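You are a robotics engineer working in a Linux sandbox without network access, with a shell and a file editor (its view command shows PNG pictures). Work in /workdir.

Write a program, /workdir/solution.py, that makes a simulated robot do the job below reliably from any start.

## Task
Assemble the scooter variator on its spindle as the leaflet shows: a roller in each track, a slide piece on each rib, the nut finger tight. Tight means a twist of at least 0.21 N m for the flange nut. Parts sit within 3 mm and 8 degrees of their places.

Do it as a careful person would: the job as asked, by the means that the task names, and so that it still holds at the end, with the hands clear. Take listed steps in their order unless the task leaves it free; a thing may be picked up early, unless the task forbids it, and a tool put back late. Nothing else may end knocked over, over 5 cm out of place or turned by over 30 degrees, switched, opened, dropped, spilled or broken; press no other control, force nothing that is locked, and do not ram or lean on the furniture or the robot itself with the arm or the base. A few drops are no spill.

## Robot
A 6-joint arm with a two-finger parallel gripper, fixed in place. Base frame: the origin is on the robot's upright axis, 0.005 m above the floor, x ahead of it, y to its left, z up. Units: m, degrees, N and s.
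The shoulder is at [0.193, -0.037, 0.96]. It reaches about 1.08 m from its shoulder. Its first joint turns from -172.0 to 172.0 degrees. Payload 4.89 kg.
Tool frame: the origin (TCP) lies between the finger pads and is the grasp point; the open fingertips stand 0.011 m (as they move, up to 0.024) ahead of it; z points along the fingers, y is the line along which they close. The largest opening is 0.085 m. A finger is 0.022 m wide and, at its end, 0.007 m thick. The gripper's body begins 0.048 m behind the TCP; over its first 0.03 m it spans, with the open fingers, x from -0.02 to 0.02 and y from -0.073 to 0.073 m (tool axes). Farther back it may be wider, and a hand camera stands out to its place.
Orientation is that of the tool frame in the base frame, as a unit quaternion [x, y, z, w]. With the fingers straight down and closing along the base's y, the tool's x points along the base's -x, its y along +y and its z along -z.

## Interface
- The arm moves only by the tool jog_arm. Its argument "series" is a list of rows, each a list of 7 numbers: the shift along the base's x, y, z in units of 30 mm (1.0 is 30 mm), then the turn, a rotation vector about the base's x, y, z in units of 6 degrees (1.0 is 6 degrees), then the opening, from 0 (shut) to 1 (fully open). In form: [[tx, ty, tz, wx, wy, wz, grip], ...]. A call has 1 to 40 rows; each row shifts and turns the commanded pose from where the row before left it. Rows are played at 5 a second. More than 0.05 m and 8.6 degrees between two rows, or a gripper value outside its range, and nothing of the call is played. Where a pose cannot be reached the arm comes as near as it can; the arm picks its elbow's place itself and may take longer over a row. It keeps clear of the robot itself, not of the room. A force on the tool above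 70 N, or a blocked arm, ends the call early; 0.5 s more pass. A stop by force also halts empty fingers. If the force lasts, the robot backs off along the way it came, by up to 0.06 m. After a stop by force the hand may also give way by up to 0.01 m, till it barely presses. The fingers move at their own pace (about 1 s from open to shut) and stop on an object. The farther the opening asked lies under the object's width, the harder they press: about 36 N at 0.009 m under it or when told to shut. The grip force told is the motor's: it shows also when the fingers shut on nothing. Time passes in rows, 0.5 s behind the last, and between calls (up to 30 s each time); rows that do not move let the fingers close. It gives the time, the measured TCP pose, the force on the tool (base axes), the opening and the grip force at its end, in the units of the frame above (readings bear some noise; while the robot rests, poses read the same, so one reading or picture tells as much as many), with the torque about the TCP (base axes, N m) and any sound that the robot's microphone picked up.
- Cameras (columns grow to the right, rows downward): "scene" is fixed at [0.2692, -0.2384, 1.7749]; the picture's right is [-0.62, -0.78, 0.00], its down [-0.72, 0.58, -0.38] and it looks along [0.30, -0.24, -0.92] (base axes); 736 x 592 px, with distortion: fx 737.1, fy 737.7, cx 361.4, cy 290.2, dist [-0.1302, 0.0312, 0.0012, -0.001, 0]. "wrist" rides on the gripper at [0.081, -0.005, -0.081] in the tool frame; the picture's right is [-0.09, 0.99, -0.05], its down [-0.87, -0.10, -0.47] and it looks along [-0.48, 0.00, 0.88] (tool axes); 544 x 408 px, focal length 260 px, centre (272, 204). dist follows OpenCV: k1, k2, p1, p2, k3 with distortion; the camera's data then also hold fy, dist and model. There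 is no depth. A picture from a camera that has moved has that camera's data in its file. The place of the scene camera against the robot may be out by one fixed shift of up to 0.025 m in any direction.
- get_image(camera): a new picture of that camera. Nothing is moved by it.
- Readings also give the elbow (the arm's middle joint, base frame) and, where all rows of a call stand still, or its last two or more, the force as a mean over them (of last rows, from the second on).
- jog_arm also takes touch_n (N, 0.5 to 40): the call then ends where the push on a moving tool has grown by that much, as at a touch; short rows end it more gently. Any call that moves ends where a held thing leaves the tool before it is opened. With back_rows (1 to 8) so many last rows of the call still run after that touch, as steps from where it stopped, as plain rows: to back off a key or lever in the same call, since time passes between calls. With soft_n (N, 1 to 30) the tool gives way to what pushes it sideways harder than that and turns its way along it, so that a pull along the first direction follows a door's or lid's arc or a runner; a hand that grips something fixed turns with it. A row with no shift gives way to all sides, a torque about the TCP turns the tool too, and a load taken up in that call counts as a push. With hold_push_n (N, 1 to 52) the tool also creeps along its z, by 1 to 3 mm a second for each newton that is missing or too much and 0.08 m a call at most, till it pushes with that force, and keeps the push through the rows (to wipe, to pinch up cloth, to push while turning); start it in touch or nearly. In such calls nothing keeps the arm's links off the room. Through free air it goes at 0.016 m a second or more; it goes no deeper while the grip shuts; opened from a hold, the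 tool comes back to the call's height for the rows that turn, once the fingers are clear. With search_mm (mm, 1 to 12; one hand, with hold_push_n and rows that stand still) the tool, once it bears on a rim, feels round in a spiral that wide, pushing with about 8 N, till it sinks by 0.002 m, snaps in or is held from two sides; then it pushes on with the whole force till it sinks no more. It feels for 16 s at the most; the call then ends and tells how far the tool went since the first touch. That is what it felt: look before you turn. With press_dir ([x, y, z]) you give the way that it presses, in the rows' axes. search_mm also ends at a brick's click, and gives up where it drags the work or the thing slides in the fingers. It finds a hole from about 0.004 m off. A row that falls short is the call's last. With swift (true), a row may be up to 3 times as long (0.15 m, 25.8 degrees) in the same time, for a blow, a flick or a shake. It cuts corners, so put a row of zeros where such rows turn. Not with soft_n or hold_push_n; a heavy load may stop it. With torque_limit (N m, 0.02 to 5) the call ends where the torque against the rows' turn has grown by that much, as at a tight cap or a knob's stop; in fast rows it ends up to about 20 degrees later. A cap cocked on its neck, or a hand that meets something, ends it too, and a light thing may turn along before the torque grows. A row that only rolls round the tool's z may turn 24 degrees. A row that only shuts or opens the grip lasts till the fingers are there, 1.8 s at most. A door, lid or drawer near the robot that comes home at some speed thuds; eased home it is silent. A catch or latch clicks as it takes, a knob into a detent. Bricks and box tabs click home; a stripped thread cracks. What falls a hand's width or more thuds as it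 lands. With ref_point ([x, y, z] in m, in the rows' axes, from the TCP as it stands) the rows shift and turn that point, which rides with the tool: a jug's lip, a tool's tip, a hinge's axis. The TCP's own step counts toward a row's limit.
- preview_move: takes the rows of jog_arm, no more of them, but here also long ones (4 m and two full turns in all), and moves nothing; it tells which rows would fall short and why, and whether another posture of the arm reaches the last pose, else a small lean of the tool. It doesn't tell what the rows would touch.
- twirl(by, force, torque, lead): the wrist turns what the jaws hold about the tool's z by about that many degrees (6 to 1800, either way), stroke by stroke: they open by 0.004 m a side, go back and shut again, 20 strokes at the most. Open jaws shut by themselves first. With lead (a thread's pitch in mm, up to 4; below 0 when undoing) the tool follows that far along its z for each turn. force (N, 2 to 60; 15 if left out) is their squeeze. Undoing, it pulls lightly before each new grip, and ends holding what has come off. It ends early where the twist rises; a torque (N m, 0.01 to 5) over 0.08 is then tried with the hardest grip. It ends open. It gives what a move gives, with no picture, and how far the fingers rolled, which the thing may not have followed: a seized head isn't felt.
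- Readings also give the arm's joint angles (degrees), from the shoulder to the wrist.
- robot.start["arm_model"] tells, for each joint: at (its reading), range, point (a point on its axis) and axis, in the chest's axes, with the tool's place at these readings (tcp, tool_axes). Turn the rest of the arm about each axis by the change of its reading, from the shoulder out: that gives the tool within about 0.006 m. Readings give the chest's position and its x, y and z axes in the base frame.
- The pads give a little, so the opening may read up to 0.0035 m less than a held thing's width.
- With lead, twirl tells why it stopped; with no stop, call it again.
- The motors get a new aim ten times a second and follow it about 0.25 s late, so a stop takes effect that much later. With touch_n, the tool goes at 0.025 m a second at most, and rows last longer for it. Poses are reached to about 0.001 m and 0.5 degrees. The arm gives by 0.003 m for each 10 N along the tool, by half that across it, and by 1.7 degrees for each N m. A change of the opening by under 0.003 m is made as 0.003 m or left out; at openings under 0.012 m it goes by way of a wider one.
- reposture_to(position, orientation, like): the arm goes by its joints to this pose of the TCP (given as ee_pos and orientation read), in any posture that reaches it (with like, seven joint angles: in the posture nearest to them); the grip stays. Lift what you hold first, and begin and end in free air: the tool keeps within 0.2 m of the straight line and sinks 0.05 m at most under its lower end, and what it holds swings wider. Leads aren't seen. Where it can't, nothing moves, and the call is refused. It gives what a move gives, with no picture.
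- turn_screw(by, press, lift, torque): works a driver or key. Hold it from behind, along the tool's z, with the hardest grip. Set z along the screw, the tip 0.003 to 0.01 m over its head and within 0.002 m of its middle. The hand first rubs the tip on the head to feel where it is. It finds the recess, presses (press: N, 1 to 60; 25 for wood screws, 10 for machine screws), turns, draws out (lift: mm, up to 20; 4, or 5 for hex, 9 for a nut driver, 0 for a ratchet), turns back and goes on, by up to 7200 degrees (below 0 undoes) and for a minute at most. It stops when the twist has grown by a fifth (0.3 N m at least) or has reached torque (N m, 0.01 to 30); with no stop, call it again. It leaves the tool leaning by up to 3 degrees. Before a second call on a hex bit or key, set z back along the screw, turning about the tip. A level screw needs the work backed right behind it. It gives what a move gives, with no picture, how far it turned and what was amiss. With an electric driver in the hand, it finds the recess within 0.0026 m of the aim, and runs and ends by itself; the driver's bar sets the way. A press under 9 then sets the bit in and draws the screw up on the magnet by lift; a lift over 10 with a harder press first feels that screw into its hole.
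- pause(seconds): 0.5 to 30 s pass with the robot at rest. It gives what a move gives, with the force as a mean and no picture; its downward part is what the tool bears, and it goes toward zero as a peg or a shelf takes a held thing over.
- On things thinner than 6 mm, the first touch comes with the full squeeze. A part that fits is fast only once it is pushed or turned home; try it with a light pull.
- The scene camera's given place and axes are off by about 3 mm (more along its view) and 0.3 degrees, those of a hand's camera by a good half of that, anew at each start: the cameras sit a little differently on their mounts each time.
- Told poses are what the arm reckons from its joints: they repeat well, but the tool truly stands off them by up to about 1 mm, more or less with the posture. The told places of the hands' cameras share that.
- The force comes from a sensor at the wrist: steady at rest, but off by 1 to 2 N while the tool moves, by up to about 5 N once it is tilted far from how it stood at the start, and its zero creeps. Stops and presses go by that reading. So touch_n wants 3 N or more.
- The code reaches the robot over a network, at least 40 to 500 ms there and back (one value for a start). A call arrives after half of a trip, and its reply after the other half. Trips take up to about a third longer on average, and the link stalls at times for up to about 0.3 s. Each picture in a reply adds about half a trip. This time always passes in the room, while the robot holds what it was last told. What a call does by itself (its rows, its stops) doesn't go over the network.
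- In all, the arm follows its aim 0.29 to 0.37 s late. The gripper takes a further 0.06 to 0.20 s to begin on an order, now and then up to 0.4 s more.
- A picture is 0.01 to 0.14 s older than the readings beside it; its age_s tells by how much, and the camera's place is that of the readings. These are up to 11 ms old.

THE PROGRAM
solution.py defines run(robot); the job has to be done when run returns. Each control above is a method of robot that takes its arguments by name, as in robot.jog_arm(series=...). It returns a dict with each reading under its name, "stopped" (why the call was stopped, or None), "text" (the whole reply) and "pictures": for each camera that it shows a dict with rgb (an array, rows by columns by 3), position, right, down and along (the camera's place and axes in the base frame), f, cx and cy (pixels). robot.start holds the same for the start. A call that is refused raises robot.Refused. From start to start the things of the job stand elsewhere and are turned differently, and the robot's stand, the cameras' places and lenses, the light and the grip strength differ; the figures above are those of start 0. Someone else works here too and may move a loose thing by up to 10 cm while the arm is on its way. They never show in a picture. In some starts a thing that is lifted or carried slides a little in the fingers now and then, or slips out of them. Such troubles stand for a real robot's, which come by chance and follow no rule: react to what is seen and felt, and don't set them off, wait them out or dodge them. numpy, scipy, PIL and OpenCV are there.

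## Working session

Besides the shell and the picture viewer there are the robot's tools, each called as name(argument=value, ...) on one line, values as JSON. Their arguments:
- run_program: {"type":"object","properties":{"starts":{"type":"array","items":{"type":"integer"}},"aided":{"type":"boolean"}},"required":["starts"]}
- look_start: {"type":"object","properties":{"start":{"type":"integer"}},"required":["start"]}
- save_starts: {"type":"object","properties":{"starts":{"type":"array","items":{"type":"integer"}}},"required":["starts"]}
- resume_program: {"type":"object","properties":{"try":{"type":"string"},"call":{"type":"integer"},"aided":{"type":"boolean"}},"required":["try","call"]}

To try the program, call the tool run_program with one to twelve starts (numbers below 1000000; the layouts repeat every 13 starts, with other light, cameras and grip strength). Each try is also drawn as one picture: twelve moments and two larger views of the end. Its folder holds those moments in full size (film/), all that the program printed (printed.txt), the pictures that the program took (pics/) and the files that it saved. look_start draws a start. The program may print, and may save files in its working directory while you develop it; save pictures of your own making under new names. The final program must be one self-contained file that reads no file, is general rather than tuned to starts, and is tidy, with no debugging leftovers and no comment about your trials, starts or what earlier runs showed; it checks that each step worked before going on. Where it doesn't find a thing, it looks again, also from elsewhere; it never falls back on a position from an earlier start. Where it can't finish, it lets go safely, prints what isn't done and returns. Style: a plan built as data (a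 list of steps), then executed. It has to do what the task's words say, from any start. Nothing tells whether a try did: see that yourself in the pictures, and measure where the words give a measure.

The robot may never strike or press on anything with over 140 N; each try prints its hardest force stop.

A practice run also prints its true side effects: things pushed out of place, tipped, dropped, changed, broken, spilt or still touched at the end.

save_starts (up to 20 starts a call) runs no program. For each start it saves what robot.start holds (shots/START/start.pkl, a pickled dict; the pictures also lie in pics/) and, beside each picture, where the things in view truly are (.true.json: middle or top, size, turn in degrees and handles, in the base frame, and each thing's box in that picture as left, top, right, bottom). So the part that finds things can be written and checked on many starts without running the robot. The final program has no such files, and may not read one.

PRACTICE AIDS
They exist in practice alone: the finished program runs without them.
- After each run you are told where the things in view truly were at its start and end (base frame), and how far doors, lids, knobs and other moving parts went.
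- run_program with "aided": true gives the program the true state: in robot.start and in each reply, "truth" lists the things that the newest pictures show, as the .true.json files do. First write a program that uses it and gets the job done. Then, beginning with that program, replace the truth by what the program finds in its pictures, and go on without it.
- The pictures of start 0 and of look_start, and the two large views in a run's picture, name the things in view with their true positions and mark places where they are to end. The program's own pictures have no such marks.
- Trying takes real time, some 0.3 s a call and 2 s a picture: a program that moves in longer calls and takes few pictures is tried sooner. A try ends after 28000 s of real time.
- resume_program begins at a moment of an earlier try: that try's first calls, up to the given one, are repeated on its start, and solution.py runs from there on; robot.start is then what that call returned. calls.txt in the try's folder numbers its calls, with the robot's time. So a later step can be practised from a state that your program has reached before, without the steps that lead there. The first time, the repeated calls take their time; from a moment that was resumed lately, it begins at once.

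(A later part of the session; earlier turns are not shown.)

```bash
cd /workdir && cat src/c_vision.py src/d_arm.py
```

```text
# ------------------------------------------------------------------ pictures and model fitting

CHANNELS = np.array([[0.33, 0.34, 0.33], [0.9, 0, -0.9], [-0.6, 1.2, -0.6]], np.float32)
FAINT_EDGE = 2.5              # grey levels per pixel


def sample(image, pixels, how=cv2.INTER_LINEAR):
    """The image's values at a two-dimensional array of pixel positions."""
    return cv2.remap(image, np.ascontiguousarray(pixels, np.float32), None, how)


class View:
    """A picture with its camera. For the hand camera, mount is the camera's pose in the tool."""

    def __init__(self, picture, tool=None, mount=None, opening=FULL_OPENING):
        self.rgb = picture["rgb"]
        self.focal = np.array([picture["f"], picture.get("fy") or picture["f"]], float)
        self.middle = np.array([picture["cx"], picture["cy"]]) - 0.5
        self.distortion = picture.get("dist")
        self.told = camera_pose(picture)
        self.tool, self.mount = tool, mount
        self.free = np.zeros(self.rgb.shape[:2], np.uint8)
        self.free[3:-3, 3:-3] = 1
        if tool is not None:
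            self._mask_fingers(opening)

    @property
    def camera(self):
        return self.told if self.tool is None else self.tool @ self.mount

    def _mask_fingers(self, opening):
        for side, slab in itertools.product((-1, 1), finger_slabs(opening)[:-1]):
            corners = [[x * (half + 1), side * y, z + 0.5] for z, half, inner, outer in slab
                       for x in (-1, 1) for y in (inner - 1, outer + 1.5)]
            outline = self.project(self.tool.to_world(corners)).round().astype(np.int32)
            cv2.fillConvexPoly(self.free, cv2.convexHull(outline), 0)

    def project(self, points):
        q = self.camera.to_local(points)
        flat = np.clip(q[..., :2] / np.maximum(q[..., 2:], 1e-3), -4, 4)
        if self.distortion is not None:
            k1, k2, p1, p2, k3 = self.distortion
            x, y = flat[..., 0], flat[..., 1]
            r2 = x * x + y * y
            gain = 1 + r2 * (k1 + r2 * (k2 + r2 * k3))
            bent = np.stack([x * gain + 2 * p1 * x * y + p2 * (r2 + 2 * x * x),
                             y * gain + 2 * p2 * x * y + p1 * (r2 + 2 * y * y)], -1)
            flat = np.where(r2[..., None] < 2, bent, flat)
        return flat * self.focal + self.middle

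    def shows(self, points):
        """Which points fall in the picture and beside the fingers."""
        return sample(self.free, self.project(np.atleast_2d(points))[None], cv2.INTER_NEAREST)[0] > 0

    def window(self, pixels, margin, colour):
        """Gradients (x, y) around the pixels, with the window's corner."""
        size = np.array(self.rgb.shape[1::-1])
        low = np.clip(pixels.min(0) - margin, 0, size - 8).astype(int)
        high = np.clip(pixels.max(0) + margin, low + 8, size).astype(int)
        cut = np.s_[low[1]:high[1], low[0]:high[0]]
        mix = CHANNELS if colour is None else np.array([colour, [0] * 3, [0] * 3], np.float32)
        image = cv2.GaussianBlur(self.rgb[cut].astype(np.float32) @ mix.T, (0, 0), 0.7)
        free = self.free[cut][..., None]
        return cv2.Scharr(image, -1, 1, 0) / 32 * free, cv2.Scharr(image, -1, 0, 1) / 32 * free, low

    def colours(self, points):
        return sample(self.rgb, self.project(points)[None])[0].astype(float)


def camera_pose(picture):
    axes = np.array([picture["right"], picture["down"], picture["along"]], float).T
    return Pose(np.array(picture["position"]) * 1000, Rotation.from_matrix(axes).as_matrix())


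def hidden(points, eye, solids):
    """Which points the solids hide from the eye."""
    steps = np.r_[np.arange(1.5, 30, 1.5), np.arange(30, 110, 4)]
    rays = points[:, None] + unit(eye - points)[:, None] * steps[:, None]
    middle = rays.mean(0)
    spread = np.linalg.norm(points - points.mean(0), axis=1).max()
    blocked = np.zeros(len(points), bool)
    for solid in solids:
        if solid.distance(middle).min() <= spread:
            blocked |= solid.distance(rays).min(1) < -0.4
    return blocked


def visible_edges(part, view, screens=()):
    """Points, pixels, picture normals, weights and light sides of the edges that the view shows."""
    edges, eye = part.kind.edges, view.camera.p
    sight = unit(part.pose.to_local(eye) - edges[:, :3] * part.scale)
    first, second = (sight * edges[:, 6:9]).sum(1) > 0, (sight * edges[:, 9:12]).sum(1) > 0
    facing = np.where(edges[:, 12] == OUTLINE, first ^ second, first | second)
    edges, sight = edges[facing], sight[facing]
    points = part.pose.to_world(edges[:, :3] * part.scale)
    seen = view.shows(points)
    if seen.any():
        seen &= ~hidden(points, eye, part.solids()[1:] + list(screens))
    points, edges, sight = points[seen], edges[seen], sight[seen]
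    pixels = view.project(points)
    along = unit(view.project(points + 0.1 * edges[:, 3:6] @ part.pose.axes.T) - pixels)
    weights = edges[:, 13] * np.linalg.norm(np.cross(sight, edges[:, 3:6]), axis=1)
    return points, pixels, np.c_[-along[:, 1], along[:, 0]], weights, edges[:, 14]


def edge_field(gx, gy):
    """Edge direction as a doubled-angle vector whose length saturates with contrast."""
    xx, yy, xy = (gx * gx).sum(2), (gy * gy).sum(2), (gx * gy).sum(2)
    power = xx + yy + 1e-6
    return np.dstack([xx - yy, 2 * xy]) / (power + 2 * FAINT_EDGE * np.sqrt(power))[..., None]


def search(guesses, views, reach, step, screens=()):
    """Slides each guess sideways to where its edges match best; returns them best first."""
    grid = np.arange(-int(reach / step), int(reach / step) + 1) * step
    shifts = np.array([[x, y, 0] for x in grid for y in grid if np.hypot(x, y) <= reach + 0.1])
    scores, weight = np.zeros((len(guesses), len(shifts))), np.zeros(len(guesses))
    centre = guesses[0].centre()
    for view in views:
        offsets = view.project(centre + shifts) - view.project(centre)
        if not view.shows(centre + shifts).any():
            continue
        gx, gy, corner = view.window(view.project(guesses[0].hull()), abs(offsets).max() + 30,
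                                     guesses[0].kind.colour)
        directions = cv2.GaussianBlur(edge_field(gx, gy), (0, 0), 0.7)
        for i, guess in enumerate(guesses):
            _, pixels, normals, weights, _ = visible_edges(guess, view, screens)
            if len(pixels):
                x, y = normals.T
                wanted = np.c_[x * x - y * y, 2 * x * y] * weights[:, None]
                found = sample(directions, pixels - corner + offsets[:, None])
                scores[i] += found.reshape(len(shifts), -1) @ wanted.ravel()
                weight[i] += weights.sum()
    scores /= weight[:, None] + 5
    found = [Part(g.kind, g.pose.shifted(shifts[s.argmax()]), g.scale, s.max())
             for g, s in zip(guesses, scores)]
    return sorted(found, key=lambda part: -part.quality)


def match_edges(part, view, span, screens):
    """Looks across each model edge for the picture's edge.

    Returns the points, the pixels that each would move across its edge for a millimetre of
    shift, the offsets found (pixels), how sure each find is, and the samples' weights.
    """
    points, pixels, normals, weights, light = visible_edges(part, view, screens)
    if len(points) < 4:
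        return np.zeros((0, 3)), np.zeros((0, 3)), np.zeros(0), np.zeros(0), np.zeros(0)
    gx, gy, corner = view.window(pixels, span + 6, part.kind.colour)
    steps = np.arange(-span - 0.5, span + 0.6, 0.5)
    probe = pixels[:, None] - corner + normals[:, None] * steps[:, None]
    gx, gy = sample(gx, probe, cv2.INTER_CUBIC), sample(gy, probe, cv2.INTER_CUBIC)
    nx, ny = normals[:, 0, None, None], normals[:, 1, None, None]
    across, along = np.linalg.norm(gx * nx + gy * ny, axis=2), np.linalg.norm(gy * nx - gx * ny, axis=2)
    peak = np.zeros(across.shape, bool)
    peak[:, 1:-1] = (across[:, 1:-1] > across[:, :-2]) & (across[:, 1:-1] >= across[:, 2:])
    strength = np.maximum(across - along, 0) * peak * ((gx * nx + gy * ny)[..., 0] * light[:, None] <= 0)
    best = np.clip((np.sqrt(strength) * np.exp(-0.5 * (steps / span) ** 2)).argmax(1), 1, len(steps) - 2)
    rows = np.arange(len(points))
    before, at, after = (across[rows, best + k] for k in (-1, 0, 1))
    offsets = steps[best] + np.clip(0.25 * (after - before) / np.maximum(2 * at - before - after, 1e-6),
                                    -0.5, 0.5)
    sure = strength[rows, best] ** 2 / (strength[rows, best] ** 2 + FAINT_EDGE ** 2)
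    slopes = np.stack([((view.project(points + 0.1 * e) - pixels) * normals).sum(1) * 10
                       for e in np.eye(3)], 1)
    return points, slopes, offsets, sure, weights


def rate(part, views, screens=()):
    """The share of the part's visible edges that the pictures confirm."""
    found, total = 0.0, 3.0
    for view in views:
        _, _, offsets, sure, weights = match_edges(part, view, 1.5, screens)
        found += (weights * sure * np.exp(-0.5 * (offsets / 0.8) ** 2)).sum()
        total += weights.sum()
    return found / total


def fit(guess, views, screens=(), shift=(5, 5, 0.7), twist=(0.01, 0.01, 10), growth=1e-5,
        frame=np.eye(3), spans=(3, 2, 1.5, 1.5, 1), mount=None):
    """Refines a part's pose on its edges in several views.

    shift, twist (along frame's axes) and growth say how far the guess may be off. With mount,
    the hand camera's pose in the tool is refined too, in place.
    """
    part = guess.at(guess.pose)
    slack = np.r_[shift, np.radians(twist), growth, [] if mount is None else [3, 3, 0.001, .01, .01, .01]]
    gone = np.zeros(len(slack))
    for span in spans:
        matrix, vector = np.diag(slack ** -2.0), -gone / slack ** 2
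        for view in views:
            points, slopes, offsets, sure, weights = match_edges(part, view, span, screens)
            arms = points - part.pose.p
            rows = np.c_[slopes @ frame, np.cross(arms, slopes) @ frame, (arms * slopes).sum(1)]
            if mount is not None:
                rows = np.c_[rows, -slopes @ view.tool.axes,
                             -np.cross(points - view.camera.p, slopes) @ view.tool.axes]
            trusted = rows.T * (2 * weights * sure / (1 + (offsets / (0.45 * span)) ** 2))
            matrix += trusted @ rows
            vector += trusted @ offsets
        change = np.linalg.solve(matrix, vector)
        gone += change
        part.pose = Pose(part.pose.p + frame @ change[:3],
                         turn(np.degrees(frame @ change[3:6])) @ part.pose.axes)
        part.scale *= 1 + change[6]
        if mount is not None:
            mount.p = mount.p + change[7:10]
            mount.axes = turn(np.degrees(change[10:])) @ mount.axes
    part.quality = rate(part, views, screens)
    return part


def best_fit(guesses, views, reach, screens=(), keep=3, step=1.2, **slack):
    """Searches from all guesses, refines the most promising and returns the best."""
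    found = search(guesses, views, reach, step, screens)[:keep]
    return max((fit(part, views, screens, **slack) for part in found), key=lambda part: part.quality)


def peaks(score, spacing, count):
    """Indices of the highest local maxima of a map, best first."""
    score, found = score.astype(np.float32), []
    for _ in range(count):
        row, column = np.unravel_index(score.argmax(), score.shape)
        found.append((row, column))
        cv2.circle(score, (int(column), int(row)), int(spacing), float(score.min()), -1)
    return found


def ring_mean(image, inner, outer):
    """Each pixel's mean over the ring between two radii (pixels)."""
    span = np.arange(-int(outer), int(outer) + 1)
    radius = np.hypot(*np.meshgrid(span, span))
    kernel = ((radius >= inner) & (radius <= outer)).astype(np.float32)
    return cv2.filter2D(image.astype(np.float32), -1, kernel / kernel.sum())


def find_base(view, height):
    """The spindle base in the scene picture, with its y axis turned toward the leaflet."""
    eye, along, cell = view.camera.p, view.camera.axes[:, 2], 4.0
    span = np.arange(-600, 600, cell)
    ground = eye + along * (height - eye[2]) / along[2] + np.dstack(np.broadcast_arrays(*np.meshgrid(span, span), 0))
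    rgb = np.log(sample(view.rgb, view.project(ground + UP * 30)) + 10.0)
    grey, blue = rgb.mean(2), rgb[..., 2] - rgb[..., 0]
    disc, rim = (10 / cell, 40 / cell), (49 / cell, 60 / cell)
    mottle = np.sqrt(np.maximum(ring_mean(grey ** 2, *disc) - ring_mean(grey, *disc) ** 2, 0))
    score = (ring_mean(grey, *disc) - np.maximum(ring_mean(grey, *rim), ring_mean(grey, 65 / cell, 95 / cell))
             - mottle + ring_mean(blue, *rim) - ring_mean(blue, 90 / cell, 110 / cell))
    inside = sample(view.free, view.project(ground + UP * 30), cv2.INTER_NEAREST)
    score[ring_mean(inside, 0, 110 / cell) < 0.9] = score.min()
    base = max((best_fit([Part(BASE, Pose(ground[at], turn(UP * yaw)), scale)
                          for yaw in range(0, 90, 5) for scale in (0.94, 0.98, 1.02, 1.06)],
                         [view], 10, step=2, growth=0.03, shift=(5, 5, 0.01))
                for at in peaks(score, 60 / cell, 3)), key=lambda part: part.quality)

    def whiteness(pose):
        patch = pose.to_world([[x, y, 0] for x in range(-100, 200, 15) for y in range(200, 380, 15)])
        return np.mean(view.colours(patch).min(1) ** 2)

    base.pose = max((base.pose @ Pose([0, 0, 0], turn(UP * a)) for a in (0, 90, 180, 270)), key=whiteness)
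    return base



# ------------------------------------------------------------------ the arm

ROW_SHIFT, ROW_TURN = 30.0, 6.0       # the units of a row
MAX_ROWS, MAX_ROLL = 40, 168.0


class Links:
    """What the arm can reach, from the joint model given at the start."""

    def __init__(self, start):
        model = start["arm_model"]
        point, axis = np.array(model["point"]) * 1000, np.array(model["axis"])
        self.shoulder = point[0] + np.array(start["chest position"]) * 1000
        self.length = sum(np.linalg.norm(np.cross(point[b] - point[a], axis[1])) for a, b in ((1, 3), (3, 4)))
        self.aside = (point[6] - point[0]) @ axis[1]
        self.wrist = abs((point[6] - point[5]) @ axis[5])
        self.hand = (np.array(model["tcp"]) * 1000 - point[5]) @ axis[6]

    def facing(self, tool):
        """The first joint's angle."""
        centre = tool.p - self.hand * tool.axes[:, 2] - self.shoulder
        return bearing(centre) - np.degrees(np.arcsin(min(1, self.aside / np.hypot(*centre[:2]))))

    def roll(self, tool):
        """How far the last joint stands from the middle of its range."""
        return wrap(lean_and_yaw(tool.axes)[1] - self.facing(tool))

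    def slack(self, tool):
        """How much farther the arm could stretch."""
        z, side = tool.axes[:, 2], heading(self.facing(tool) + 90)
        end = tool.p - self.hand * z - self.wrist * unit(np.cross(z, side)) - self.aside * side
        return self.length - np.linalg.norm(end - self.shoulder)

    def reaches(self, tool):
        return self.slack(tool) > 8 and abs(self.roll(tool)) < MAX_ROLL

    def nearest(self, tool):
        """The pose, drawn toward the robot and turned until it is within reach."""
        while self.slack(tool) < 10 and apart(tool.p, self.shoulder) > 300:
            tool = tool.shifted(3 * heading(bearing(self.shoulder - tool.p)))
        roll = self.roll(tool)
        return Pose(tool.p, tool.axes @ turn(UP * (roll - np.clip(roll, -MAX_ROLL, MAX_ROLL))))


class Arm:
    """The arm with its gripper and its hand camera."""

    def __init__(self, robot):
        self.robot, self.links = robot, Links(robot.start)
        self.reading = robot.start
        self.aim, self.asked_opening = self.pose, FULL_OPENING
        self.told_mount = self.pose.inverse() @ camera_pose(robot.start["pictures"]["wrist"])
        self.mount = self.told_mount.shifted(0)

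    @property
    def pose(self):
        return Pose(np.array(self.reading["ee_pos"]) * 1000,
                    Rotation.from_quat(self.reading["orientation"]).as_matrix())

    @property
    def opening(self):
        return float(np.clip(self.reading["opening"] * 1000, 0, FULL_OPENING))

    def call(self, control, aim=None, **arguments):
        """Runs one of the robot's controls; returns why it stopped early, if it did.

        The arm lands with some scatter round the commanded pose, so each reading corrects
        what is known of that pose only in part.
        """
        self.reading = getattr(self.robot, control)(**arguments)
        self.aim = self.pose
        if aim is not None and not self.reading["stopped"]:
            shift, twist = self.aim.p - aim.p, rotvec_of(self.aim.axes @ aim.axes.T)
            if np.linalg.norm(shift) < 1.5 and np.linalg.norm(twist) < 1:
                self.aim = Pose(aim.p + 0.3 * shift, turn(0.3 * twist) @ aim.axes)
        return self.reading["stopped"]

    def _row(self, shift=(0, 0, 0), rotvec=(0, 0, 0)):
        return [*(float(s / ROW_SHIFT) for s in shift), *(float(r / ROW_TURN) for r in rotvec),
                float(np.clip(self.asked_opening / FULL_OPENING, 0, 1))]

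    def way(self, start, goal, pace):
        """Poses a row apart along a straight line, with the hand turning the way that its last joint allows."""
        (lean, yaw), (end_lean, _) = lean_and_yaw(start.axes), lean_and_yaw(goal.axes)
        links = self.links
        spin = wrap(links.facing(goal) - links.facing(start)) + links.roll(goal) - links.roll(start)
        count = 1 + int(max(np.linalg.norm(goal.p - start.p) / pace,
                            (abs(spin) + np.linalg.norm(end_lean - lean)) / 8.4))
        poses = [Pose(start.p + (goal.p - start.p) * t,
                      turn(lean + (end_lean - lean) * t) @ downward(yaw + spin * t))
                 for t in np.linspace(0, 1, count + 1)]
        poses[1:-1] = [pose if links.slack(pose) > 4 else links.nearest(pose) for pose in poses[1:-1]]
        return poses

    def move(self, *goals, opening=None, pace=40.0, rest=0, **limits):
        """Moves through the goals at pace millimetres a row; returns why it stopped early."""
        if opening is not None:
            self.asked_opening = opening
        poses = [self.aim]
        for goal in goals:
            poses += self.way(poses[-1], goal, pace)[1:]
        poses += poses[-1:] * rest
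        for first in range(0, len(poses) - 1, MAX_ROWS):
            leg = poses[first:first + MAX_ROWS + 1]
            rows = [self._row(b.p - a.p, rotvec_of(b.axes @ a.axes.T)) for a, b in zip(leg, leg[1:])]
            stopped = self.call("jog_arm", leg[-1], series=rows, **limits)
            if stopped:
                return stopped
        return None

    def lower(self, height, force=4.0, pace=2.5):
        """Sinks to that height, or until the hand or its load touches; returns the way left."""
        self.move(self.aim.shifted(UP * (height - self.aim.p[2])), pace=pace, touch_n=force)
        return float(self.pose.p[2] - height)

    def rise(self, by, pace=12.0):
        straight = self.aim.shifted(UP * min(by, 20))
        return self.move(straight, self.links.nearest(self.aim.shifted(UP * by)), pace=pace)

    def settle(self, goal, within):
        """Comes down to the goal, anew until the TCP stands within so much of it along the tool's x and y."""
        self.move(goal, pace=6)
        for attempt in range(10):
            if np.all(abs(goal.to_local(self.pose.p)[:2]) < np.add(within, 0.015 * attempt)):
                break
            self.move(goal.shifted(UP * 2), goal, pace=3)
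        _SETTLE.append(attempt)  #DBG

    def grip(self, opening):
        self.move(opening=opening, rest=2)
        return self.opening

    def squeeze(self):
        """Shuts the fingers on what lies between them; returns its width."""
        return self.grip(0)

    def look(self):
        picture = self.robot.get_image(camera="wrist")["pictures"]["wrist"]
        seen_from = camera_pose(picture) @ self.told_mount.inverse()
        tool = Pose(0.7 * self.pose.p + 0.3 * seen_from.p, seen_from.axes)
        return View(picture, tool, self.mount, self.opening)
```

```bash
cd /workdir && cat src/e_bench.py src/f_grips.py
```

```text
# ------------------------------------------------------------------ the bench and what lies on it

GLIMPSED, FOUND = 0.42, 0.55          # qualities of a fit: worth a closer look, and convincing
LOOSE = dict(shift=(3, 3, 2), twist=(5, 5, 10))


class Chart:
    """Top-down maps of the bench round the spindle, drawn from several views."""
    CELL, CORNER, SIZE = 1.25, np.array([-380.0, -320.0]), (760, 500)

    def __init__(self, frame, views):
        self.frame, self.views, self.edge_maps = frame, views, {}

    def place(self, row, column, height=0.0):
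        u, v, height = np.broadcast_arrays(column * self.CELL, row * self.CELL, height)
        return self.frame.to_world(np.stack([u, v, height], -1) + [*self.CORNER, 0])

    def draw(self, height, feature):
        """A feature of the pictures, laid on the plane at that height; steep views count most."""
        cells = np.float32([[0, 0], [1, 0], [0, 1]])
        rows, columns = np.mgrid[:self.SIZE[1]:10, :self.SIZE[0]:10] + 5
        total, weight = 0.0, 1e-3
        for view in self.views:
            origin, right, up = view.camera.to_local(self.place(cells[:, 1], cells[:, 0], height))
            lens = np.array([[view.focal[0], 0, view.middle[0]], [0, view.focal[1], view.middle[1]], UP])
            image, free = (cv2.warpPerspective(source, lens @ np.c_[right - origin, up - origin, origin],
                                               self.SIZE, flags=cv2.INTER_LINEAR | cv2.WARP_INVERSE_MAP)
                           for source in (view.rgb, view.free))
            sight = view.camera.p - self.place(rows, columns, height)
            steep = unit(sight)[..., 2] ** 5 * (sight @ view.camera.axes[:, 2] < 0)
            share = np.float32(cv2.resize(steep, self.SIZE) * cv2.erode(free, np.ones((7, 7))))[..., None]
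            total, weight = total + share * np.atleast_3d(feature(np.float32(image))), weight + share
        return np.squeeze(total / weight)

    def edges(self, height):
        def directions(rgb):
            image = cv2.GaussianBlur(rgb @ CHANNELS.T, (0, 0), 0.6)
            return edge_field(cv2.Scharr(image, -1, 1, 0) / 32, cv2.Scharr(image, -1, 0, 1) / 32)

        height = 2.5 * round(height / 2.5)
        if height not in self.edge_maps:
            self.edge_maps[height] = self.draw(height, directions)
        return self.edge_maps[height]

    def outline(self, points, normals, height):
        """How well a level outline matches the edges, for each place of its origin."""
        half = int(abs(points).max() / self.CELL) + 2
        kernel = np.zeros((2 * half + 1, 2 * half + 1, 2), np.float32)
        (x, y), cells = normals.T[:2], np.round(points / self.CELL).astype(int) + half
        np.add.at(kernel, (cells[:, 1], cells[:, 0]), np.c_[x * x - y * y, 2 * x * y] / len(points))
        return sum(cv2.filter2D(self.edges(height)[..., i], -1, kernel[..., i],
                                borderType=cv2.BORDER_CONSTANT) for i in (0, 1))

    def blobs(self, height, tone, radius):
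        """How much a round patch stands out from its surroundings."""
        image = self.draw(height, tone)
        return ring_mean(image, 0, radius / self.CELL) - ring_mean(image, 2.2 * radius / self.CELL,
                                                                   3 * radius / self.CELL)

    def oddness(self):
        """How much each place differs from its surroundings, whatever lies there."""
        return np.linalg.norm(self.blobs(10, lambda rgb: np.log(rgb + 12) @ (CHANNELS.T * np.float32([1, 3, 3])), 8), axis=2)

    def signs(self, kind, scale, lift):
        """How much each place looks like such a part, lying lift above the bench."""
        if kind is ROLLER:
            return self.blobs(lift + 10, lambda rgb: np.maximum(
                np.log((rgb[..., 1] + 12) / (np.maximum(rgb[..., 0], rgb[..., 2]) + 12)), 0), 5)
        if kind is SLIDER:
            image = self.draw(lift + 12, lambda rgb: rgb.min(2))
            speck = cv2.morphologyEx(image, cv2.MORPH_TOPHAT, np.ones((19, 19)))
            return ring_mean(speck, 0, 4 / self.CELL) - ring_mean(speck, 12 / self.CELL, 16 / self.CELL)
        out = np.array([heading(a) for a in range(0, 360, 3)])
        return np.mean([self.outline(out * r * scale, out, z * scale + lift) for r, z in kind.rings], 0)


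def find_board(chart):
    edges = BOARD.edges
    at, = peaks(chart.outline(edges[:, :2], np.cross(edges[:, 3:6], UP), 10), 1, 1)
    return fit(Part(BOARD, Pose(chart.place(*at), chart.frame.axes), 1.0), chart.views, growth=0.02)


def find_leaflet(chart):
    """The leaflet as a slab that leans back from its foot, and the two ends of that foot."""
    white = chart.draw(3, lambda rgb: rgb.min(2))
    white[:int((90 - chart.CORNER[1]) / chart.CELL)] = 0
    sheet = cv2.morphologyEx(np.uint8(white > 0.65 * np.percentile(white, 98)), cv2.MORPH_OPEN, np.ones((5, 25)))
    columns = np.flatnonzero(sheet.any(0))
    if len(columns) < 80:
        return [], []
    foot = chart.place(sheet.argmax(0)[columns], columns)
    dx, dy, x, y = cv2.fitLine(np.float32(foot[:, :2]), cv2.DIST_L1, 0, 0.01, 0.01).ravel()
    along = np.array([dx, dy, 0]) * np.sign(np.array([dx, dy, 0]) @ chart.frame.axes[:, 0])
    edge = Pose([x, y, chart.frame.p[2]], turn(UP * bearing(along)))
    spread = edge.to_local(foot)
    left, right = np.percentile(spread[abs(spread[:, 1]) <= np.median(abs(spread[:, 1])) + 5, 0], (0, 100))
    slab = edge @ Pose([(left + right) / 2, 0, 0], turn(-EX * 30)) @ Pose([0, 60, -10])
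    return [Solid(slab, 340, 0, ((right - left) / 2 + 10, 60))], [edge.to_world(EX * x) for x in (left, right)]


def find_rack(chart):
    """The rack beside the bench, as a wall through the near face of its blue post."""
    ground = chart.place(*np.mgrid[:chart.SIZE[1]:2, :chart.SIZE[0]:2])
    blue, seen = 0, 1
    for view, height in itertools.product(chart.views, range(0, 260, 40)):
        pixels = view.project(ground + UP * height)
        rgb, free = sample(view.rgb, pixels).astype(int), sample(view.free, pixels, cv2.INTER_NEAREST) > 0
        blue, seen = blue + (free & (rgb[..., 2] > 1.5 * rgb[..., 0] + 5)), seen + free
    post = chart.frame.to_local(ground[(blue > 0.7 * seen) & (seen > 4)])
    post = post[abs(post[:, 0]) > 2 * BASE_HALF]
    if len(post) < 20:
        return []
    face = post[abs(post[:, 0]).argsort()[2]]
    return [block((200, 400), -100, 900, face[:2] + [200 * np.sign(face[0]), 370]).placed(chart.frame, 1)]


class Bench:
    """What is known of the workplace: the fixed things, the loose parts and the fitted ones."""

    def __init__(self, base, views):
        self.base, self.scale = base, base.scale
        self.frame = Pose(base.pose.p, turn(UP * base.pose.yaw))
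        self.loose, self.fitted = [], []
        chart = Chart(self.frame, views)
        board, (leaflet, leaflet_foot) = find_board(chart), find_leaflet(chart)
        self.walls = leaflet + find_rack(chart)
        self.fixed = [base, board] if board.quality > FOUND else [base]
        self.top = block((2000, 2000), -200, 0).placed(self.frame, 1)
        self.footprints = [*leaflet_foot, *np.vstack([part.hull() for part in self.fixed])]

    def things(self, but=None):
        return [part for part in self.fixed + self.fitted + self.loose if part is not but]

    def solids(self, but=None):
        return [solid for part in self.things(but) for solid in part.solids()]

    def mounted(self, kind):
        return [part for part in self.fitted if part.kind is kind]

    def ground(self, point, but=None):
        """The spot on which a part would rest there."""
        column = np.array([[*point[:2], self.frame.p[2] + z] for z in np.arange(0, 100, 0.2)])
        inside = np.any([solid.distance(column) <= 0 for part in self.things(but) if part.kind.large
                         for solid in part.solids()], 0)
        return column[max(np.flatnonzero(inside), default=0)]

    def recognise(self, kind, point, views, reach=5.0, but=None):
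        """The best explanation of the views by such a part, lying anyhow near the point."""
        return best_fit(ways_to_lie(kind, self.scale, self.ground(point, but)), views, reach,
                        self.solids(but), **LOOSE)

    def take_stock(self, views, wanted):
        """Finds the loose parts anew; wanted tells how many there are of each kind."""
        chart, self.loose = Chart(self.frame, views), []
        kinds = [kind for kind in (PULLEY, PLATE, ROLLER, BUSH, NUT, WASHER, SLIDER) if wanted[kind]]
        on_stack = np.linalg.norm(chart.place(*np.indices(chart.SIZE[::-1])) - self.frame.p, axis=2) < 46
        stack = self.ground(self.frame.to_world(EX * 26))[2] - self.frame.p[2]
        for kind in kinds:
            signs = np.where(on_stack, chart.signs(kind, self.scale, stack),
                             np.max([chart.signs(kind, self.scale, lift) for lift in (0, 5, 10)], 0))
            self._gather(kind, wanted[kind], chart, peaks(signs, 11 / chart.CELL, wanted[kind] + 7))
        for kind in kinds:
            if sum(part.kind is kind for part in self.loose) < wanted[kind]:
                self._gather(kind, wanted[kind], chart, peaks(chart.oddness(), 15 / chart.CELL, 40))
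        self.footprints += [part.centre() for part in self.loose]
        print("stock", [(p.kind.name[:6], round(p.quality, 2)) for p in self.loose if p.quality < 0.6], len(self.loose), "of", sum(wanted.values()))  #DBG

    def _gather(self, kind, count, chart, cells):
        """Examines the places in turn, and adds the best finds until there are count such parts."""
        def taken(point, parts):
            return any(solid.distance(point) < (-1 if part.kind.large else 2)
                       for part in parts for solid in part.solids())

        count -= sum(part.kind is kind for part in self.loose)
        found = []
        for cell in cells:
            spot = self.ground(chart.place(*cell))
            views = sorted((view for view in chart.views if view.shows(spot + UP * 8)[0]),
                           key=lambda view: np.linalg.norm((view.camera.p - spot) * [1.5, 1.5, 1]))[:5]
            if len(views) < 2 or taken(spot + UP * 4, self.things()):
                continue
            part = self.recognise(kind, spot, views)
            if part.quality > GLIMPSED and not taken(part.centre(), self.things()):
                rivals = [other for other in found if taken(part.centre(), [other])]
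                if all(part.quality > other.quality for other in rivals):
                    found = [other for other in found if other not in rivals] + [part]
            if sum(part.quality > FOUND for part in found) >= count:
                break
        self.loose += sorted(found, key=lambda part: -part.quality)[:count]

    def free_spots(self, part):
        """Clear places on the bench top for a part, the roomiest and nearest first."""
        known = cv2.convexHull(np.float32(self.footprints)[:, :2].copy())
        spots = self.frame.to_world([[u, v, 0] for u in range(-300, 400, 15) for v in range(-240, 240, 15)])
        inside = np.array([cv2.pointPolygonTest(known, spot[:2].tolist(), True) for spot in spots])
        room = np.min([solid.distance(spots + UP * 2) for solid in self.solids() + self.walls], 0) - part.kind.radius
        merit = (np.minimum(room, 35) + 0.6 * np.minimum(inside, 50)
                 - 0.03 * np.linalg.norm(spots - part.centre(), axis=1))
        return [spots[i] for i in np.argsort(-merit) if inside[i] > 5 and room[i] > 4]


# ------------------------------------------------------------------ grips

def slot_evidence(slider, views, screens):
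    """How plainly the views show the dark slot where this pose has it: at +x and underneath."""
    hx, _, hz = SLIDER_HALF
    faces = ((EX, [[hx, 0, z] for z in np.linspace(1.2 - hz, SLOT_TOP - 1.2, 6)]),
             (-UP, [[x, 0, -hz] for x in np.linspace(-1.5, hx - 1, 6)]))
    evidence = 0.0
    for normal, marks in faces:
        darkness, weight = 0.0, 0.15
        for view in views:
            slot, *legs = (slider.pose.to_world((marks + EY * y) * slider.scale) for y in (0, -3.2, 3.2))
            facing = unit(view.camera.p - slot[0]) @ slider.pose.axes @ normal
            if facing > 0.3 and view.shows(slot).all() and not hidden(slot, view.camera.p, screens).any():
                light = np.minimum(*(view.colours(leg).mean(1) for leg in legs))
                darkness += facing ** 2 * np.mean(1 - view.colours(slot).mean(1) / np.maximum(light, 1))
                weight += facing ** 2
        evidence += darkness / weight
    return evidence


def lies_right(part):
    """Whether the part lies on the face on which it is fitted."""
    upward = part.upmost() @ part.pose.axes[:, 2]
    if part.kind is ROLLER:
        return abs(upward) < 0.5
    return (abs(upward) if part.kind in (BUSH, WASHER) else upward) > 0.5


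def squared(held):
    """A part in the tool frame, as the pads set it straight when they close on its flat sides."""
    if held.kind is ROLLER:
        axis = EY * np.sign(held.pose.axes[1, 2])
        return held.at(Pose(held.pose.p, np.c_[np.cross(-UP, axis), -UP, axis]))
    if held.kind is SLIDER:
        return held.turned(swing(held.pose.axes[:, 1], EY * np.sign(held.pose.axes[1, 1])))
    return held


@dataclass
class Grip:
    tool: Pose
    opening: float            # on the way down
    up: np.ndarray            # the direction in the part that is to be up when it is set down
    final: bool               # whether the part can be fitted from this grip


def grip_options(part):
    """Ways to hold a part, the best first: cost, tool axes, shift along the pads, up, final."""
    kind, up, axis = part.kind, part.upmost(), part.pose.axes[:, 2]
    level, on_end = swing(UP, up), abs(up @ axis) > 0.5
    square = bearing(level.T @ (part.pose.axes[:, 0] if on_end else axis))
    options = []
    for yaw, tilt, shift in itertools.product(range(0, 360, 5 if kind is WASHER else 15),
                                              (0, -10, 10, -20, 20, -32, 32, -45, 45), (0, -4, 4, -7, 7)):
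        skew, crosswise = 0.0, False
        if kind is NUT and on_end:
            skew = abs(wrap(yaw - 90, 60))
        elif kind is SLIDER or not on_end:
            skew = abs(wrap(yaw, 90))
            crosswise = (abs(wrap(yaw, 180)) > 45) != (kind is ROLLER)
        axes = level @ downward(square + yaw) @ turn(EY * tilt)
        cost = 0.5 * skew + 1.2 * abs(shift) + 0.4 * abs(90 - angle_between(axes[:, 1], UP))
        if lies_right(part):
            final = not (skew or crosswise or tilt or shift)
            options.append((cost + 0.4 * abs(tilt) + 30 * (not final), axes, shift, up, final))
        elif abs(tilt) > 30:
            back = unit(up * (axes[:, 2] @ up) - axes[:, 2])
            if on_end or (abs(back @ axis) if kind is BUSH else back @ axis) > 0.9:
                options.append((cost + skew + 45 - abs(tilt), axes, shift, back, False))
        else:
            options.append((cost + 0.4 * abs(tilt) + 40 + 10 * crosswise, axes, shift, up, False))
    return options


def grip_on(part, axes, shift, gap, obstacles):
    """The tool's pose and opening for such a grip, as deep as the obstacles allow, or None."""
    handle = part.solids()[-1]
    rims = handle.rims()
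    local = (rims - rims.mean(0)) @ axes
    upright = lies_right(part)
    opening = np.ptp((rims if upright else part.hull()) @ axes[:, 1]) + 2 * gap
    bite = part.kind.bite * part.scale + local[:, 2].min()
    straight = upright and axes[:, 2] @ part.upmost() < -0.99
    depth = bite if straight else max(bite, 3.5)
    tip = tip_reach(np.ptp(local[:, 1]))
    tool = Pose(rims.mean(0) + axes @ [shift, 0, depth - tip], axes)
    fingers = np.vstack([finger_points(opening), swept_tips(opening, opening - 2 * gap)])
    spare, most = (0.15, 1.2) if part.kind is WASHER else (0.9, 0.42 * part.kind.bite if straight else 6.0)
    for lift in np.linspace(0, most, 7):
        if clearance(tool.to_world(fingers) + UP * lift, obstacles, 2) >= spare:
            return tool.shifted(UP * lift), opening
    return None
```

```bash
cd /workdir && cat src/g_hand.py
```

```text
# ------------------------------------------------------------------ looking, picking and carrying

HOVER = 45.0                  # how far the hand rises from a grip before it moves sideways
EMPTY = 2.0                   # the opening under which shut fingers hold nothing


class Retry(Exception):
    """This attempt came to nothing; the part is no longer in the hand."""


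class Handler:
    """Moves the hand about the bench: looks at parts, picks them up and sets them down."""

    def __init__(self, arm, bench):
        self.arm, self.bench, self.links = arm, bench, arm.links
        self.held = None              # the part in the fingers, in the tool frame
        self.blocked = []             # tool poses on the way to which the hand met something

    def room(self, tool, opening):
        """How far the hand and its load would be from everything else."""
        points = np.vstack([finger_points(opening), BODY_POINTS] + ([self.held.hull()] if self.held else []))
        return clearance(tool.to_world(points), self.bench.solids() + self.bench.walls + [self.bench.top], 15)

    def travel(self, goal, opening=None):
        """Goes to the goal from above, by the lowest way that clears everything."""
        arm, frame = self.arm, self.bench.frame
        start, widest = arm.aim, max(arm.opening, opening or 0)
        points = np.vstack([finger_points(widest), finger_points(min(arm.opening, widest, opening or widest)),
                            BODY_POINTS] + ([self.held.hull()] if self.held else []))
        solids = self.bench.solids() + self.bench.walls + [self.bench.top]

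        def raised(pose, height):
            lowest = pose.to_world(points)[:, 2].min() - frame.p[2]
            return self.links.nearest(pose.shifted(UP * max(0, height - lowest)))

        def tightest(way):
            return min(clearance(pose.to_world(points), solids, 10)
                       for a, b in zip(way, way[1:]) for pose in arm.way(a, b, 10))

        def ways():
            for height in (45, 65, 90, 115, 140):
                yield [raised(start, height), raised(goal, height)]
            middle = frame.to_world([60, -110, 0])
            for height in (55, 115, 160):
                yield [raised(pose, height) for pose in (start, Pose(middle, start.axes), Pose(middle, goal.axes), goal)]

        rated = []
        for way in ways():
            rated.append((tightest(way), way))
            if rated[-1][0] >= 9:
                break
        way = max(rated, key=lambda pair: round(pair[0]))[1]
        stopped = arm.move(*way, goal, opening=opening, pace=25 if self.held else 40)
        if stopped:
            print("travel stopped", stopped, arm.reading["text"][-300:])  #DBG
            if self.held is not None:
                self.check_load()
            arm.rise(30)
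            if arm.move(raised(goal, 140), goal):
                raise Failed("the arm was stopped on its way: " + stopped)

    def viewpoint(self, part, yaw, slant):
        """A free pose from which the camera sees the part toward yaw, slant off the vertical."""
        centre, axes = part.centre(), downward(yaw)
        axes = self.links.nearest(Pose(centre + UP * 60, axes)).axes
        lowest = max(part.hull()[:, 2].max() - centre[2] + 118, 3.6 * part.kind.radius)
        for height, back in itertools.product(lowest + np.arange(0, 100, 15), (0, 25, 50)):
            eye = centre + UP * height + axes[:, 0] * (height * np.tan(np.radians(slant)) + back)
            tool = self.links.nearest(Pose(eye - axes @ self.arm.mount.p, axes))
            if self.room(tool, FULL_OPENING) >= 10:
                return tool
        return None

    def look_at(self, part, yaw, slants=(0, 36)):
        views = []
        for slant in slants:
            tool = self.viewpoint(part, yaw, slant)
            if tool is not None:
                self.travel(tool, FULL_OPENING)
                views.append(self.arm.look())
        return views

    def look_closely(self, part, yaw, slants=(0, 36)):
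        """Views of a part that lie far enough apart to tell its height."""
        views = self.look_at(part, yaw, slants)
        outward = bearing(part.centre() - self.links.shoulder)
        for other in (outward, outward + 50, outward - 50):
            if any(apart(a.camera.p, b.camera.p) > 55 for a, b in itertools.combinations(views, 2)):
                break
            views += self.look_at(part, other, (36,))
        return views

    def inspect(self, part):
        """Measures a loose part from close by; False if it is not where it was seen."""
        grip = self.choose_grip(part)
        yaw = lean_and_yaw(grip.tool.axes)[1] if grip else bearing(part.centre() - self.links.shoulder)
        views, screens = self.look_closely(part, yaw), self.bench.solids(part)
        found = best_fit([part], views, 5, screens, **LOOSE)
        if found.quality < 0.75:
            found = max(found, self.bench.recognise(part.kind, part.centre(), views, 12, part),
                        key=lambda guess: guess.quality)
        print("inspect", part.kind.name, [v.index for v in views], "q %.2f" % found.quality, "moved", found.centre() - part.centre(), "foot %.1f" % (found.foot() - self.bench.frame.p[2]), "lean %.1f" % angle_between(found.upmost(), UP), "tilt %.0f" % found.pose.tilt)  #DBG
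        _mark("inspect", found, views)  #DBG
        if part.kind is SLIDER and found.quality > GLIMPSED:
            found = self.find_slot(found, views, screens)
        if found.quality < GLIMPSED or (views[-1].shows(found.centre())[0] and rate(found, views[-1:]) < 0.15):
            return False
        if angle_between(found.upmost(), UP) < (1.5 if part.kind.large else 4):
            found = fit(found.levelled(), views, screens, shift=(1, 1, 1), spans=(1.5, 1, 1))
        part.pose, part.quality = found.pose, found.quality
        return True

    def find_slot(self, slider, views, screens):
        """Turns a slide piece's pose to where its slot is seen, looking from more sides if need be."""
        flat = [axis * sign for axis in slider.pose.axes.T[[0, 2]] for sign in (1, -1) if abs(axis[2]) < 0.7]
        sides = sorted((bearing(-face) for face in flat),
                       key=lambda yaw: -abs(wrap(yaw - lean_and_yaw(self.arm.aim.axes)[1])))
        while True:
            turned = [slider.at(slider.pose @ Pose([0, 0, 0], turn(axis * 180))) for axis in (0 * EX, EX, EY, UP)]
            evidence = np.array([slot_evidence(guess, views, screens) for guess in turned])
            print("  slot", evidence, [v.index for v in views])  #DBG
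            second, best = np.sort(evidence)[-2:]
            if best - max(second, 0) > 0.1 or not sides:
                return fit(turned[evidence.argmax()], views, screens, **LOOSE)
            views += self.look_at(slider, sides.pop(0), (42,))
            slider = fit(slider, views, screens, **LOOSE)

    def choose_grip(self, part, seats=None):
        """The best grip that the arm reaches with the hand clear; final only if a seat can be reached with it."""
        obstacles = self.bench.solids(part) + self.bench.walls + [self.bench.top]

        def cost(option):
            return option[0] + 0.03 * abs(self.links.roll(Pose(part.centre(), option[1])))

        second_best = None
        for _, axes, shift, up, final in sorted(grip_options(part), key=cost):
            if second_best and not final:
                break
            if not self.links.reaches(Pose(part.centre() - axes[:, 2] * 22 + UP * HOVER, axes)):
                continue
            for gap in (4.0, 2.5, 1.3):
                found = grip_on(part, axes, shift, gap, obstacles)
                if found and self.allows(found[0], obstacles):
                    if not final or seats is None or self.aims(part.at(found[0].inverse() @ part.pose), seats):
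                        return Grip(*found, up, final)
                    second_best = second_best or Grip(*found, up, False)
                    break
        return second_best

    def allows(self, tool, obstacles):
        return (self.links.reaches(tool) and self.links.reaches(tool.shifted(UP * HOVER))
                and clearance(tool.to_world(BODY_POINTS), obstacles, 7) > 6
                and not any(np.linalg.norm(tool.p - other.p) < 3
                            and np.linalg.norm(rotvec_of(tool.axes @ other.axes.T)) < 20 for other in self.blocked))

    def aims(self, held, seats):
        """The seats that the arm can bring a held part to, the most comfortable first."""
        tools = [(seat @ squared(held).pose.inverse(), seat) for seat in seats]
        return [seat for tool, seat in sorted(tools, key=lambda pair: abs(self.links.roll(pair[0])))
                if tool.axes[2, 2] < -0.9 and self.links.reaches(tool.shifted(UP * HOVER))]

    def pick(self, part, grip):
        """Takes the part with that grip, and sees how it sits in the fingers."""
        arm = self.arm
        lowest = grip.tool.to_world(finger_points(grip.opening))[:, 2].min()
        print("pick", part.kind.name, "final", grip.final, "lean", lean_and_yaw(grip.tool.axes)[0].round(), "roll %.0f" % self.links.roll(grip.tool), "open %.1f" % grip.opening, "tips %.1f" % (lowest - self.bench.frame.p[2]))  #DBG
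        self.travel(grip.tool.shifted(UP * HOVER), grip.opening)
        arm.grip(grip.opening)
        arm.settle(grip.tool.shifted(UP * (part.solids()[-1].rims()[:, 2].max() - lowest + 4)), 0.5)
        left = arm.lower(grip.tool.p[2])
        if left > (1.5 if part.kind is WASHER else 2.5):
            self.blocked.append(grip.tool)
            arm.rise(HOVER)
            raise Retry("the fingers met something on the way down")
        if arm.reading["stopped"]:
            arm.rise(0.3)
        width = arm.squeeze()
        if width < EMPTY:
            self.release(grip.opening)
            raise Retry("the fingers closed on nothing")
        self.bench.loose.remove(part)
        view = arm.look()
        guess = part.at(part.pose.shifted(-view.tool.axes[:, 1] * view.tool.to_local(part.centre())[1]))
        frame = downward(lean_and_yaw(view.tool.axes)[1])
        seen = fit(guess, [view], self.bench.solids(), (2, 0.3, 0.05), (0.01, 0.01, 3), frame=frame)
        self.held = part.at(view.tool.inverse() @ seen.pose)
        if grip.final:
            self.held = squared(self.held)
        print("  left %.1f width %.1f" % (left, width), "view", view.index, "q %.2f" % seen.quality, "before", view.tool.to_local(part.centre()), "after", self.held.centre(), "dyaw %.1f" % wrap(seen.pose.yaw - part.pose.yaw))  #DBG
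        _mark("pick", seen, [view])  #DBG
        arm.rise(HOVER)
        self.check_load()

    def check_load(self):
        if self.arm.opening < EMPTY:
            print("LOST", self.arm.reading["stopped"], self.arm.reading["clock"], self.bench.frame.to_local(self.arm.pose.p))  #DBG
            self.held = None
            raise Retry("the part slipped out of the fingers")

    def check_hold(self):
        """Looks whether the held part has slid in the fingers, and notes where it is; returns the view."""
        self.check_load()
        view = self.arm.look()
        before = self.held.at(view.tool @ self.held.pose)
        now = max((fit(before.at(before.pose.shifted(-UP * sunk)), [view], frame=view.tool.axes,
                       shift=(0.7, 0.2, 2), twist=(0.01, 3, 2)) for sunk in (0, 2.5, 5)),
                  key=lambda part: part.quality)
        moved = np.median(np.linalg.norm(view.project(now.hull()) - view.project(before.hull()), axis=1))
        slid = moved > 1.5 and now.quality > max(rate(before, [view]) + 0.08, GLIMPSED)
        print("  in hand", view.index, view.tool.to_local(now.centre()) - self.held.centre(), rotvec_of(now.pose.axes @ before.pose.axes.T) @ view.tool.axes, "q %.2f %.2f" % (rate(before, [view]), now.quality), "px %.1f open %.1f" % (moved, self.arm.opening), "SLID" if slid else "")  #DBG
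        _mark("hold", now, [view])  #DBG
        if slid:
            self.held = now.at(view.tool.inverse() @ now.pose)
        return view

    def release(self, opening=None, rise=HOVER):
        self.arm.grip(opening or self.arm.opening + 7)
        self.held = None
        self.arm.rise(rise)

    def set_down(self, up=None):
        """Puts the held part on a free spot, with up (in the tool frame) upward."""
        arm, bench, held = self.arm, self.bench, self.held
        now = held.at(arm.pose @ held.pose)
        level = now.levelled() if up is None else now.turned(swing(arm.pose.axes @ up, UP)).levelled()
        obstacles, fingers = bench.solids() + bench.walls, finger_points(arm.opening + 8)
        for spot in bench.free_spots(now):
            if self.links.slack(Pose(spot + UP * 90, downward(0))) < 35:
                continue
            for spin in sorted(range(-180, 180, 30), key=abs):
                part = level.turned(turn(UP * spin)).resting(spot)
                tool = part.pose @ held.pose.inverse()
                tool = tool.shifted(UP * max(-0.7, spot[2] + 0.6 - tool.to_world(fingers)[:, 2].min()))
                if (abs(self.links.roll(tool)) < 120 + 45 * (lean_and_yaw(tool.axes)[0] ** 2).sum() ** 0.5 / 45
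                        and self.allows(tool, obstacles + [bench.top])
                        and clearance(tool.to_world(fingers), obstacles, 6) > 5):
                    self.travel(tool.shifted(UP * HOVER))
                    self.check_load()
                    arm.move(tool.shifted(UP * 10), pace=12)
                    left = arm.lower(tool.p[2], pace=2)
                    print("  set down", bench.frame.to_local(spot), "left %.1f" % left, "lean", lean_and_yaw(tool.axes)[0].round(), "drop %.1f" % (held.at(arm.pose @ held.pose).foot() - spot[2]))  #DBG
                    self.release()
                    part.quality = 1.0
                    bench.loose.append(part)
                    return part
        raise Failed("there is no free spot for the " + held.kind.name)
```

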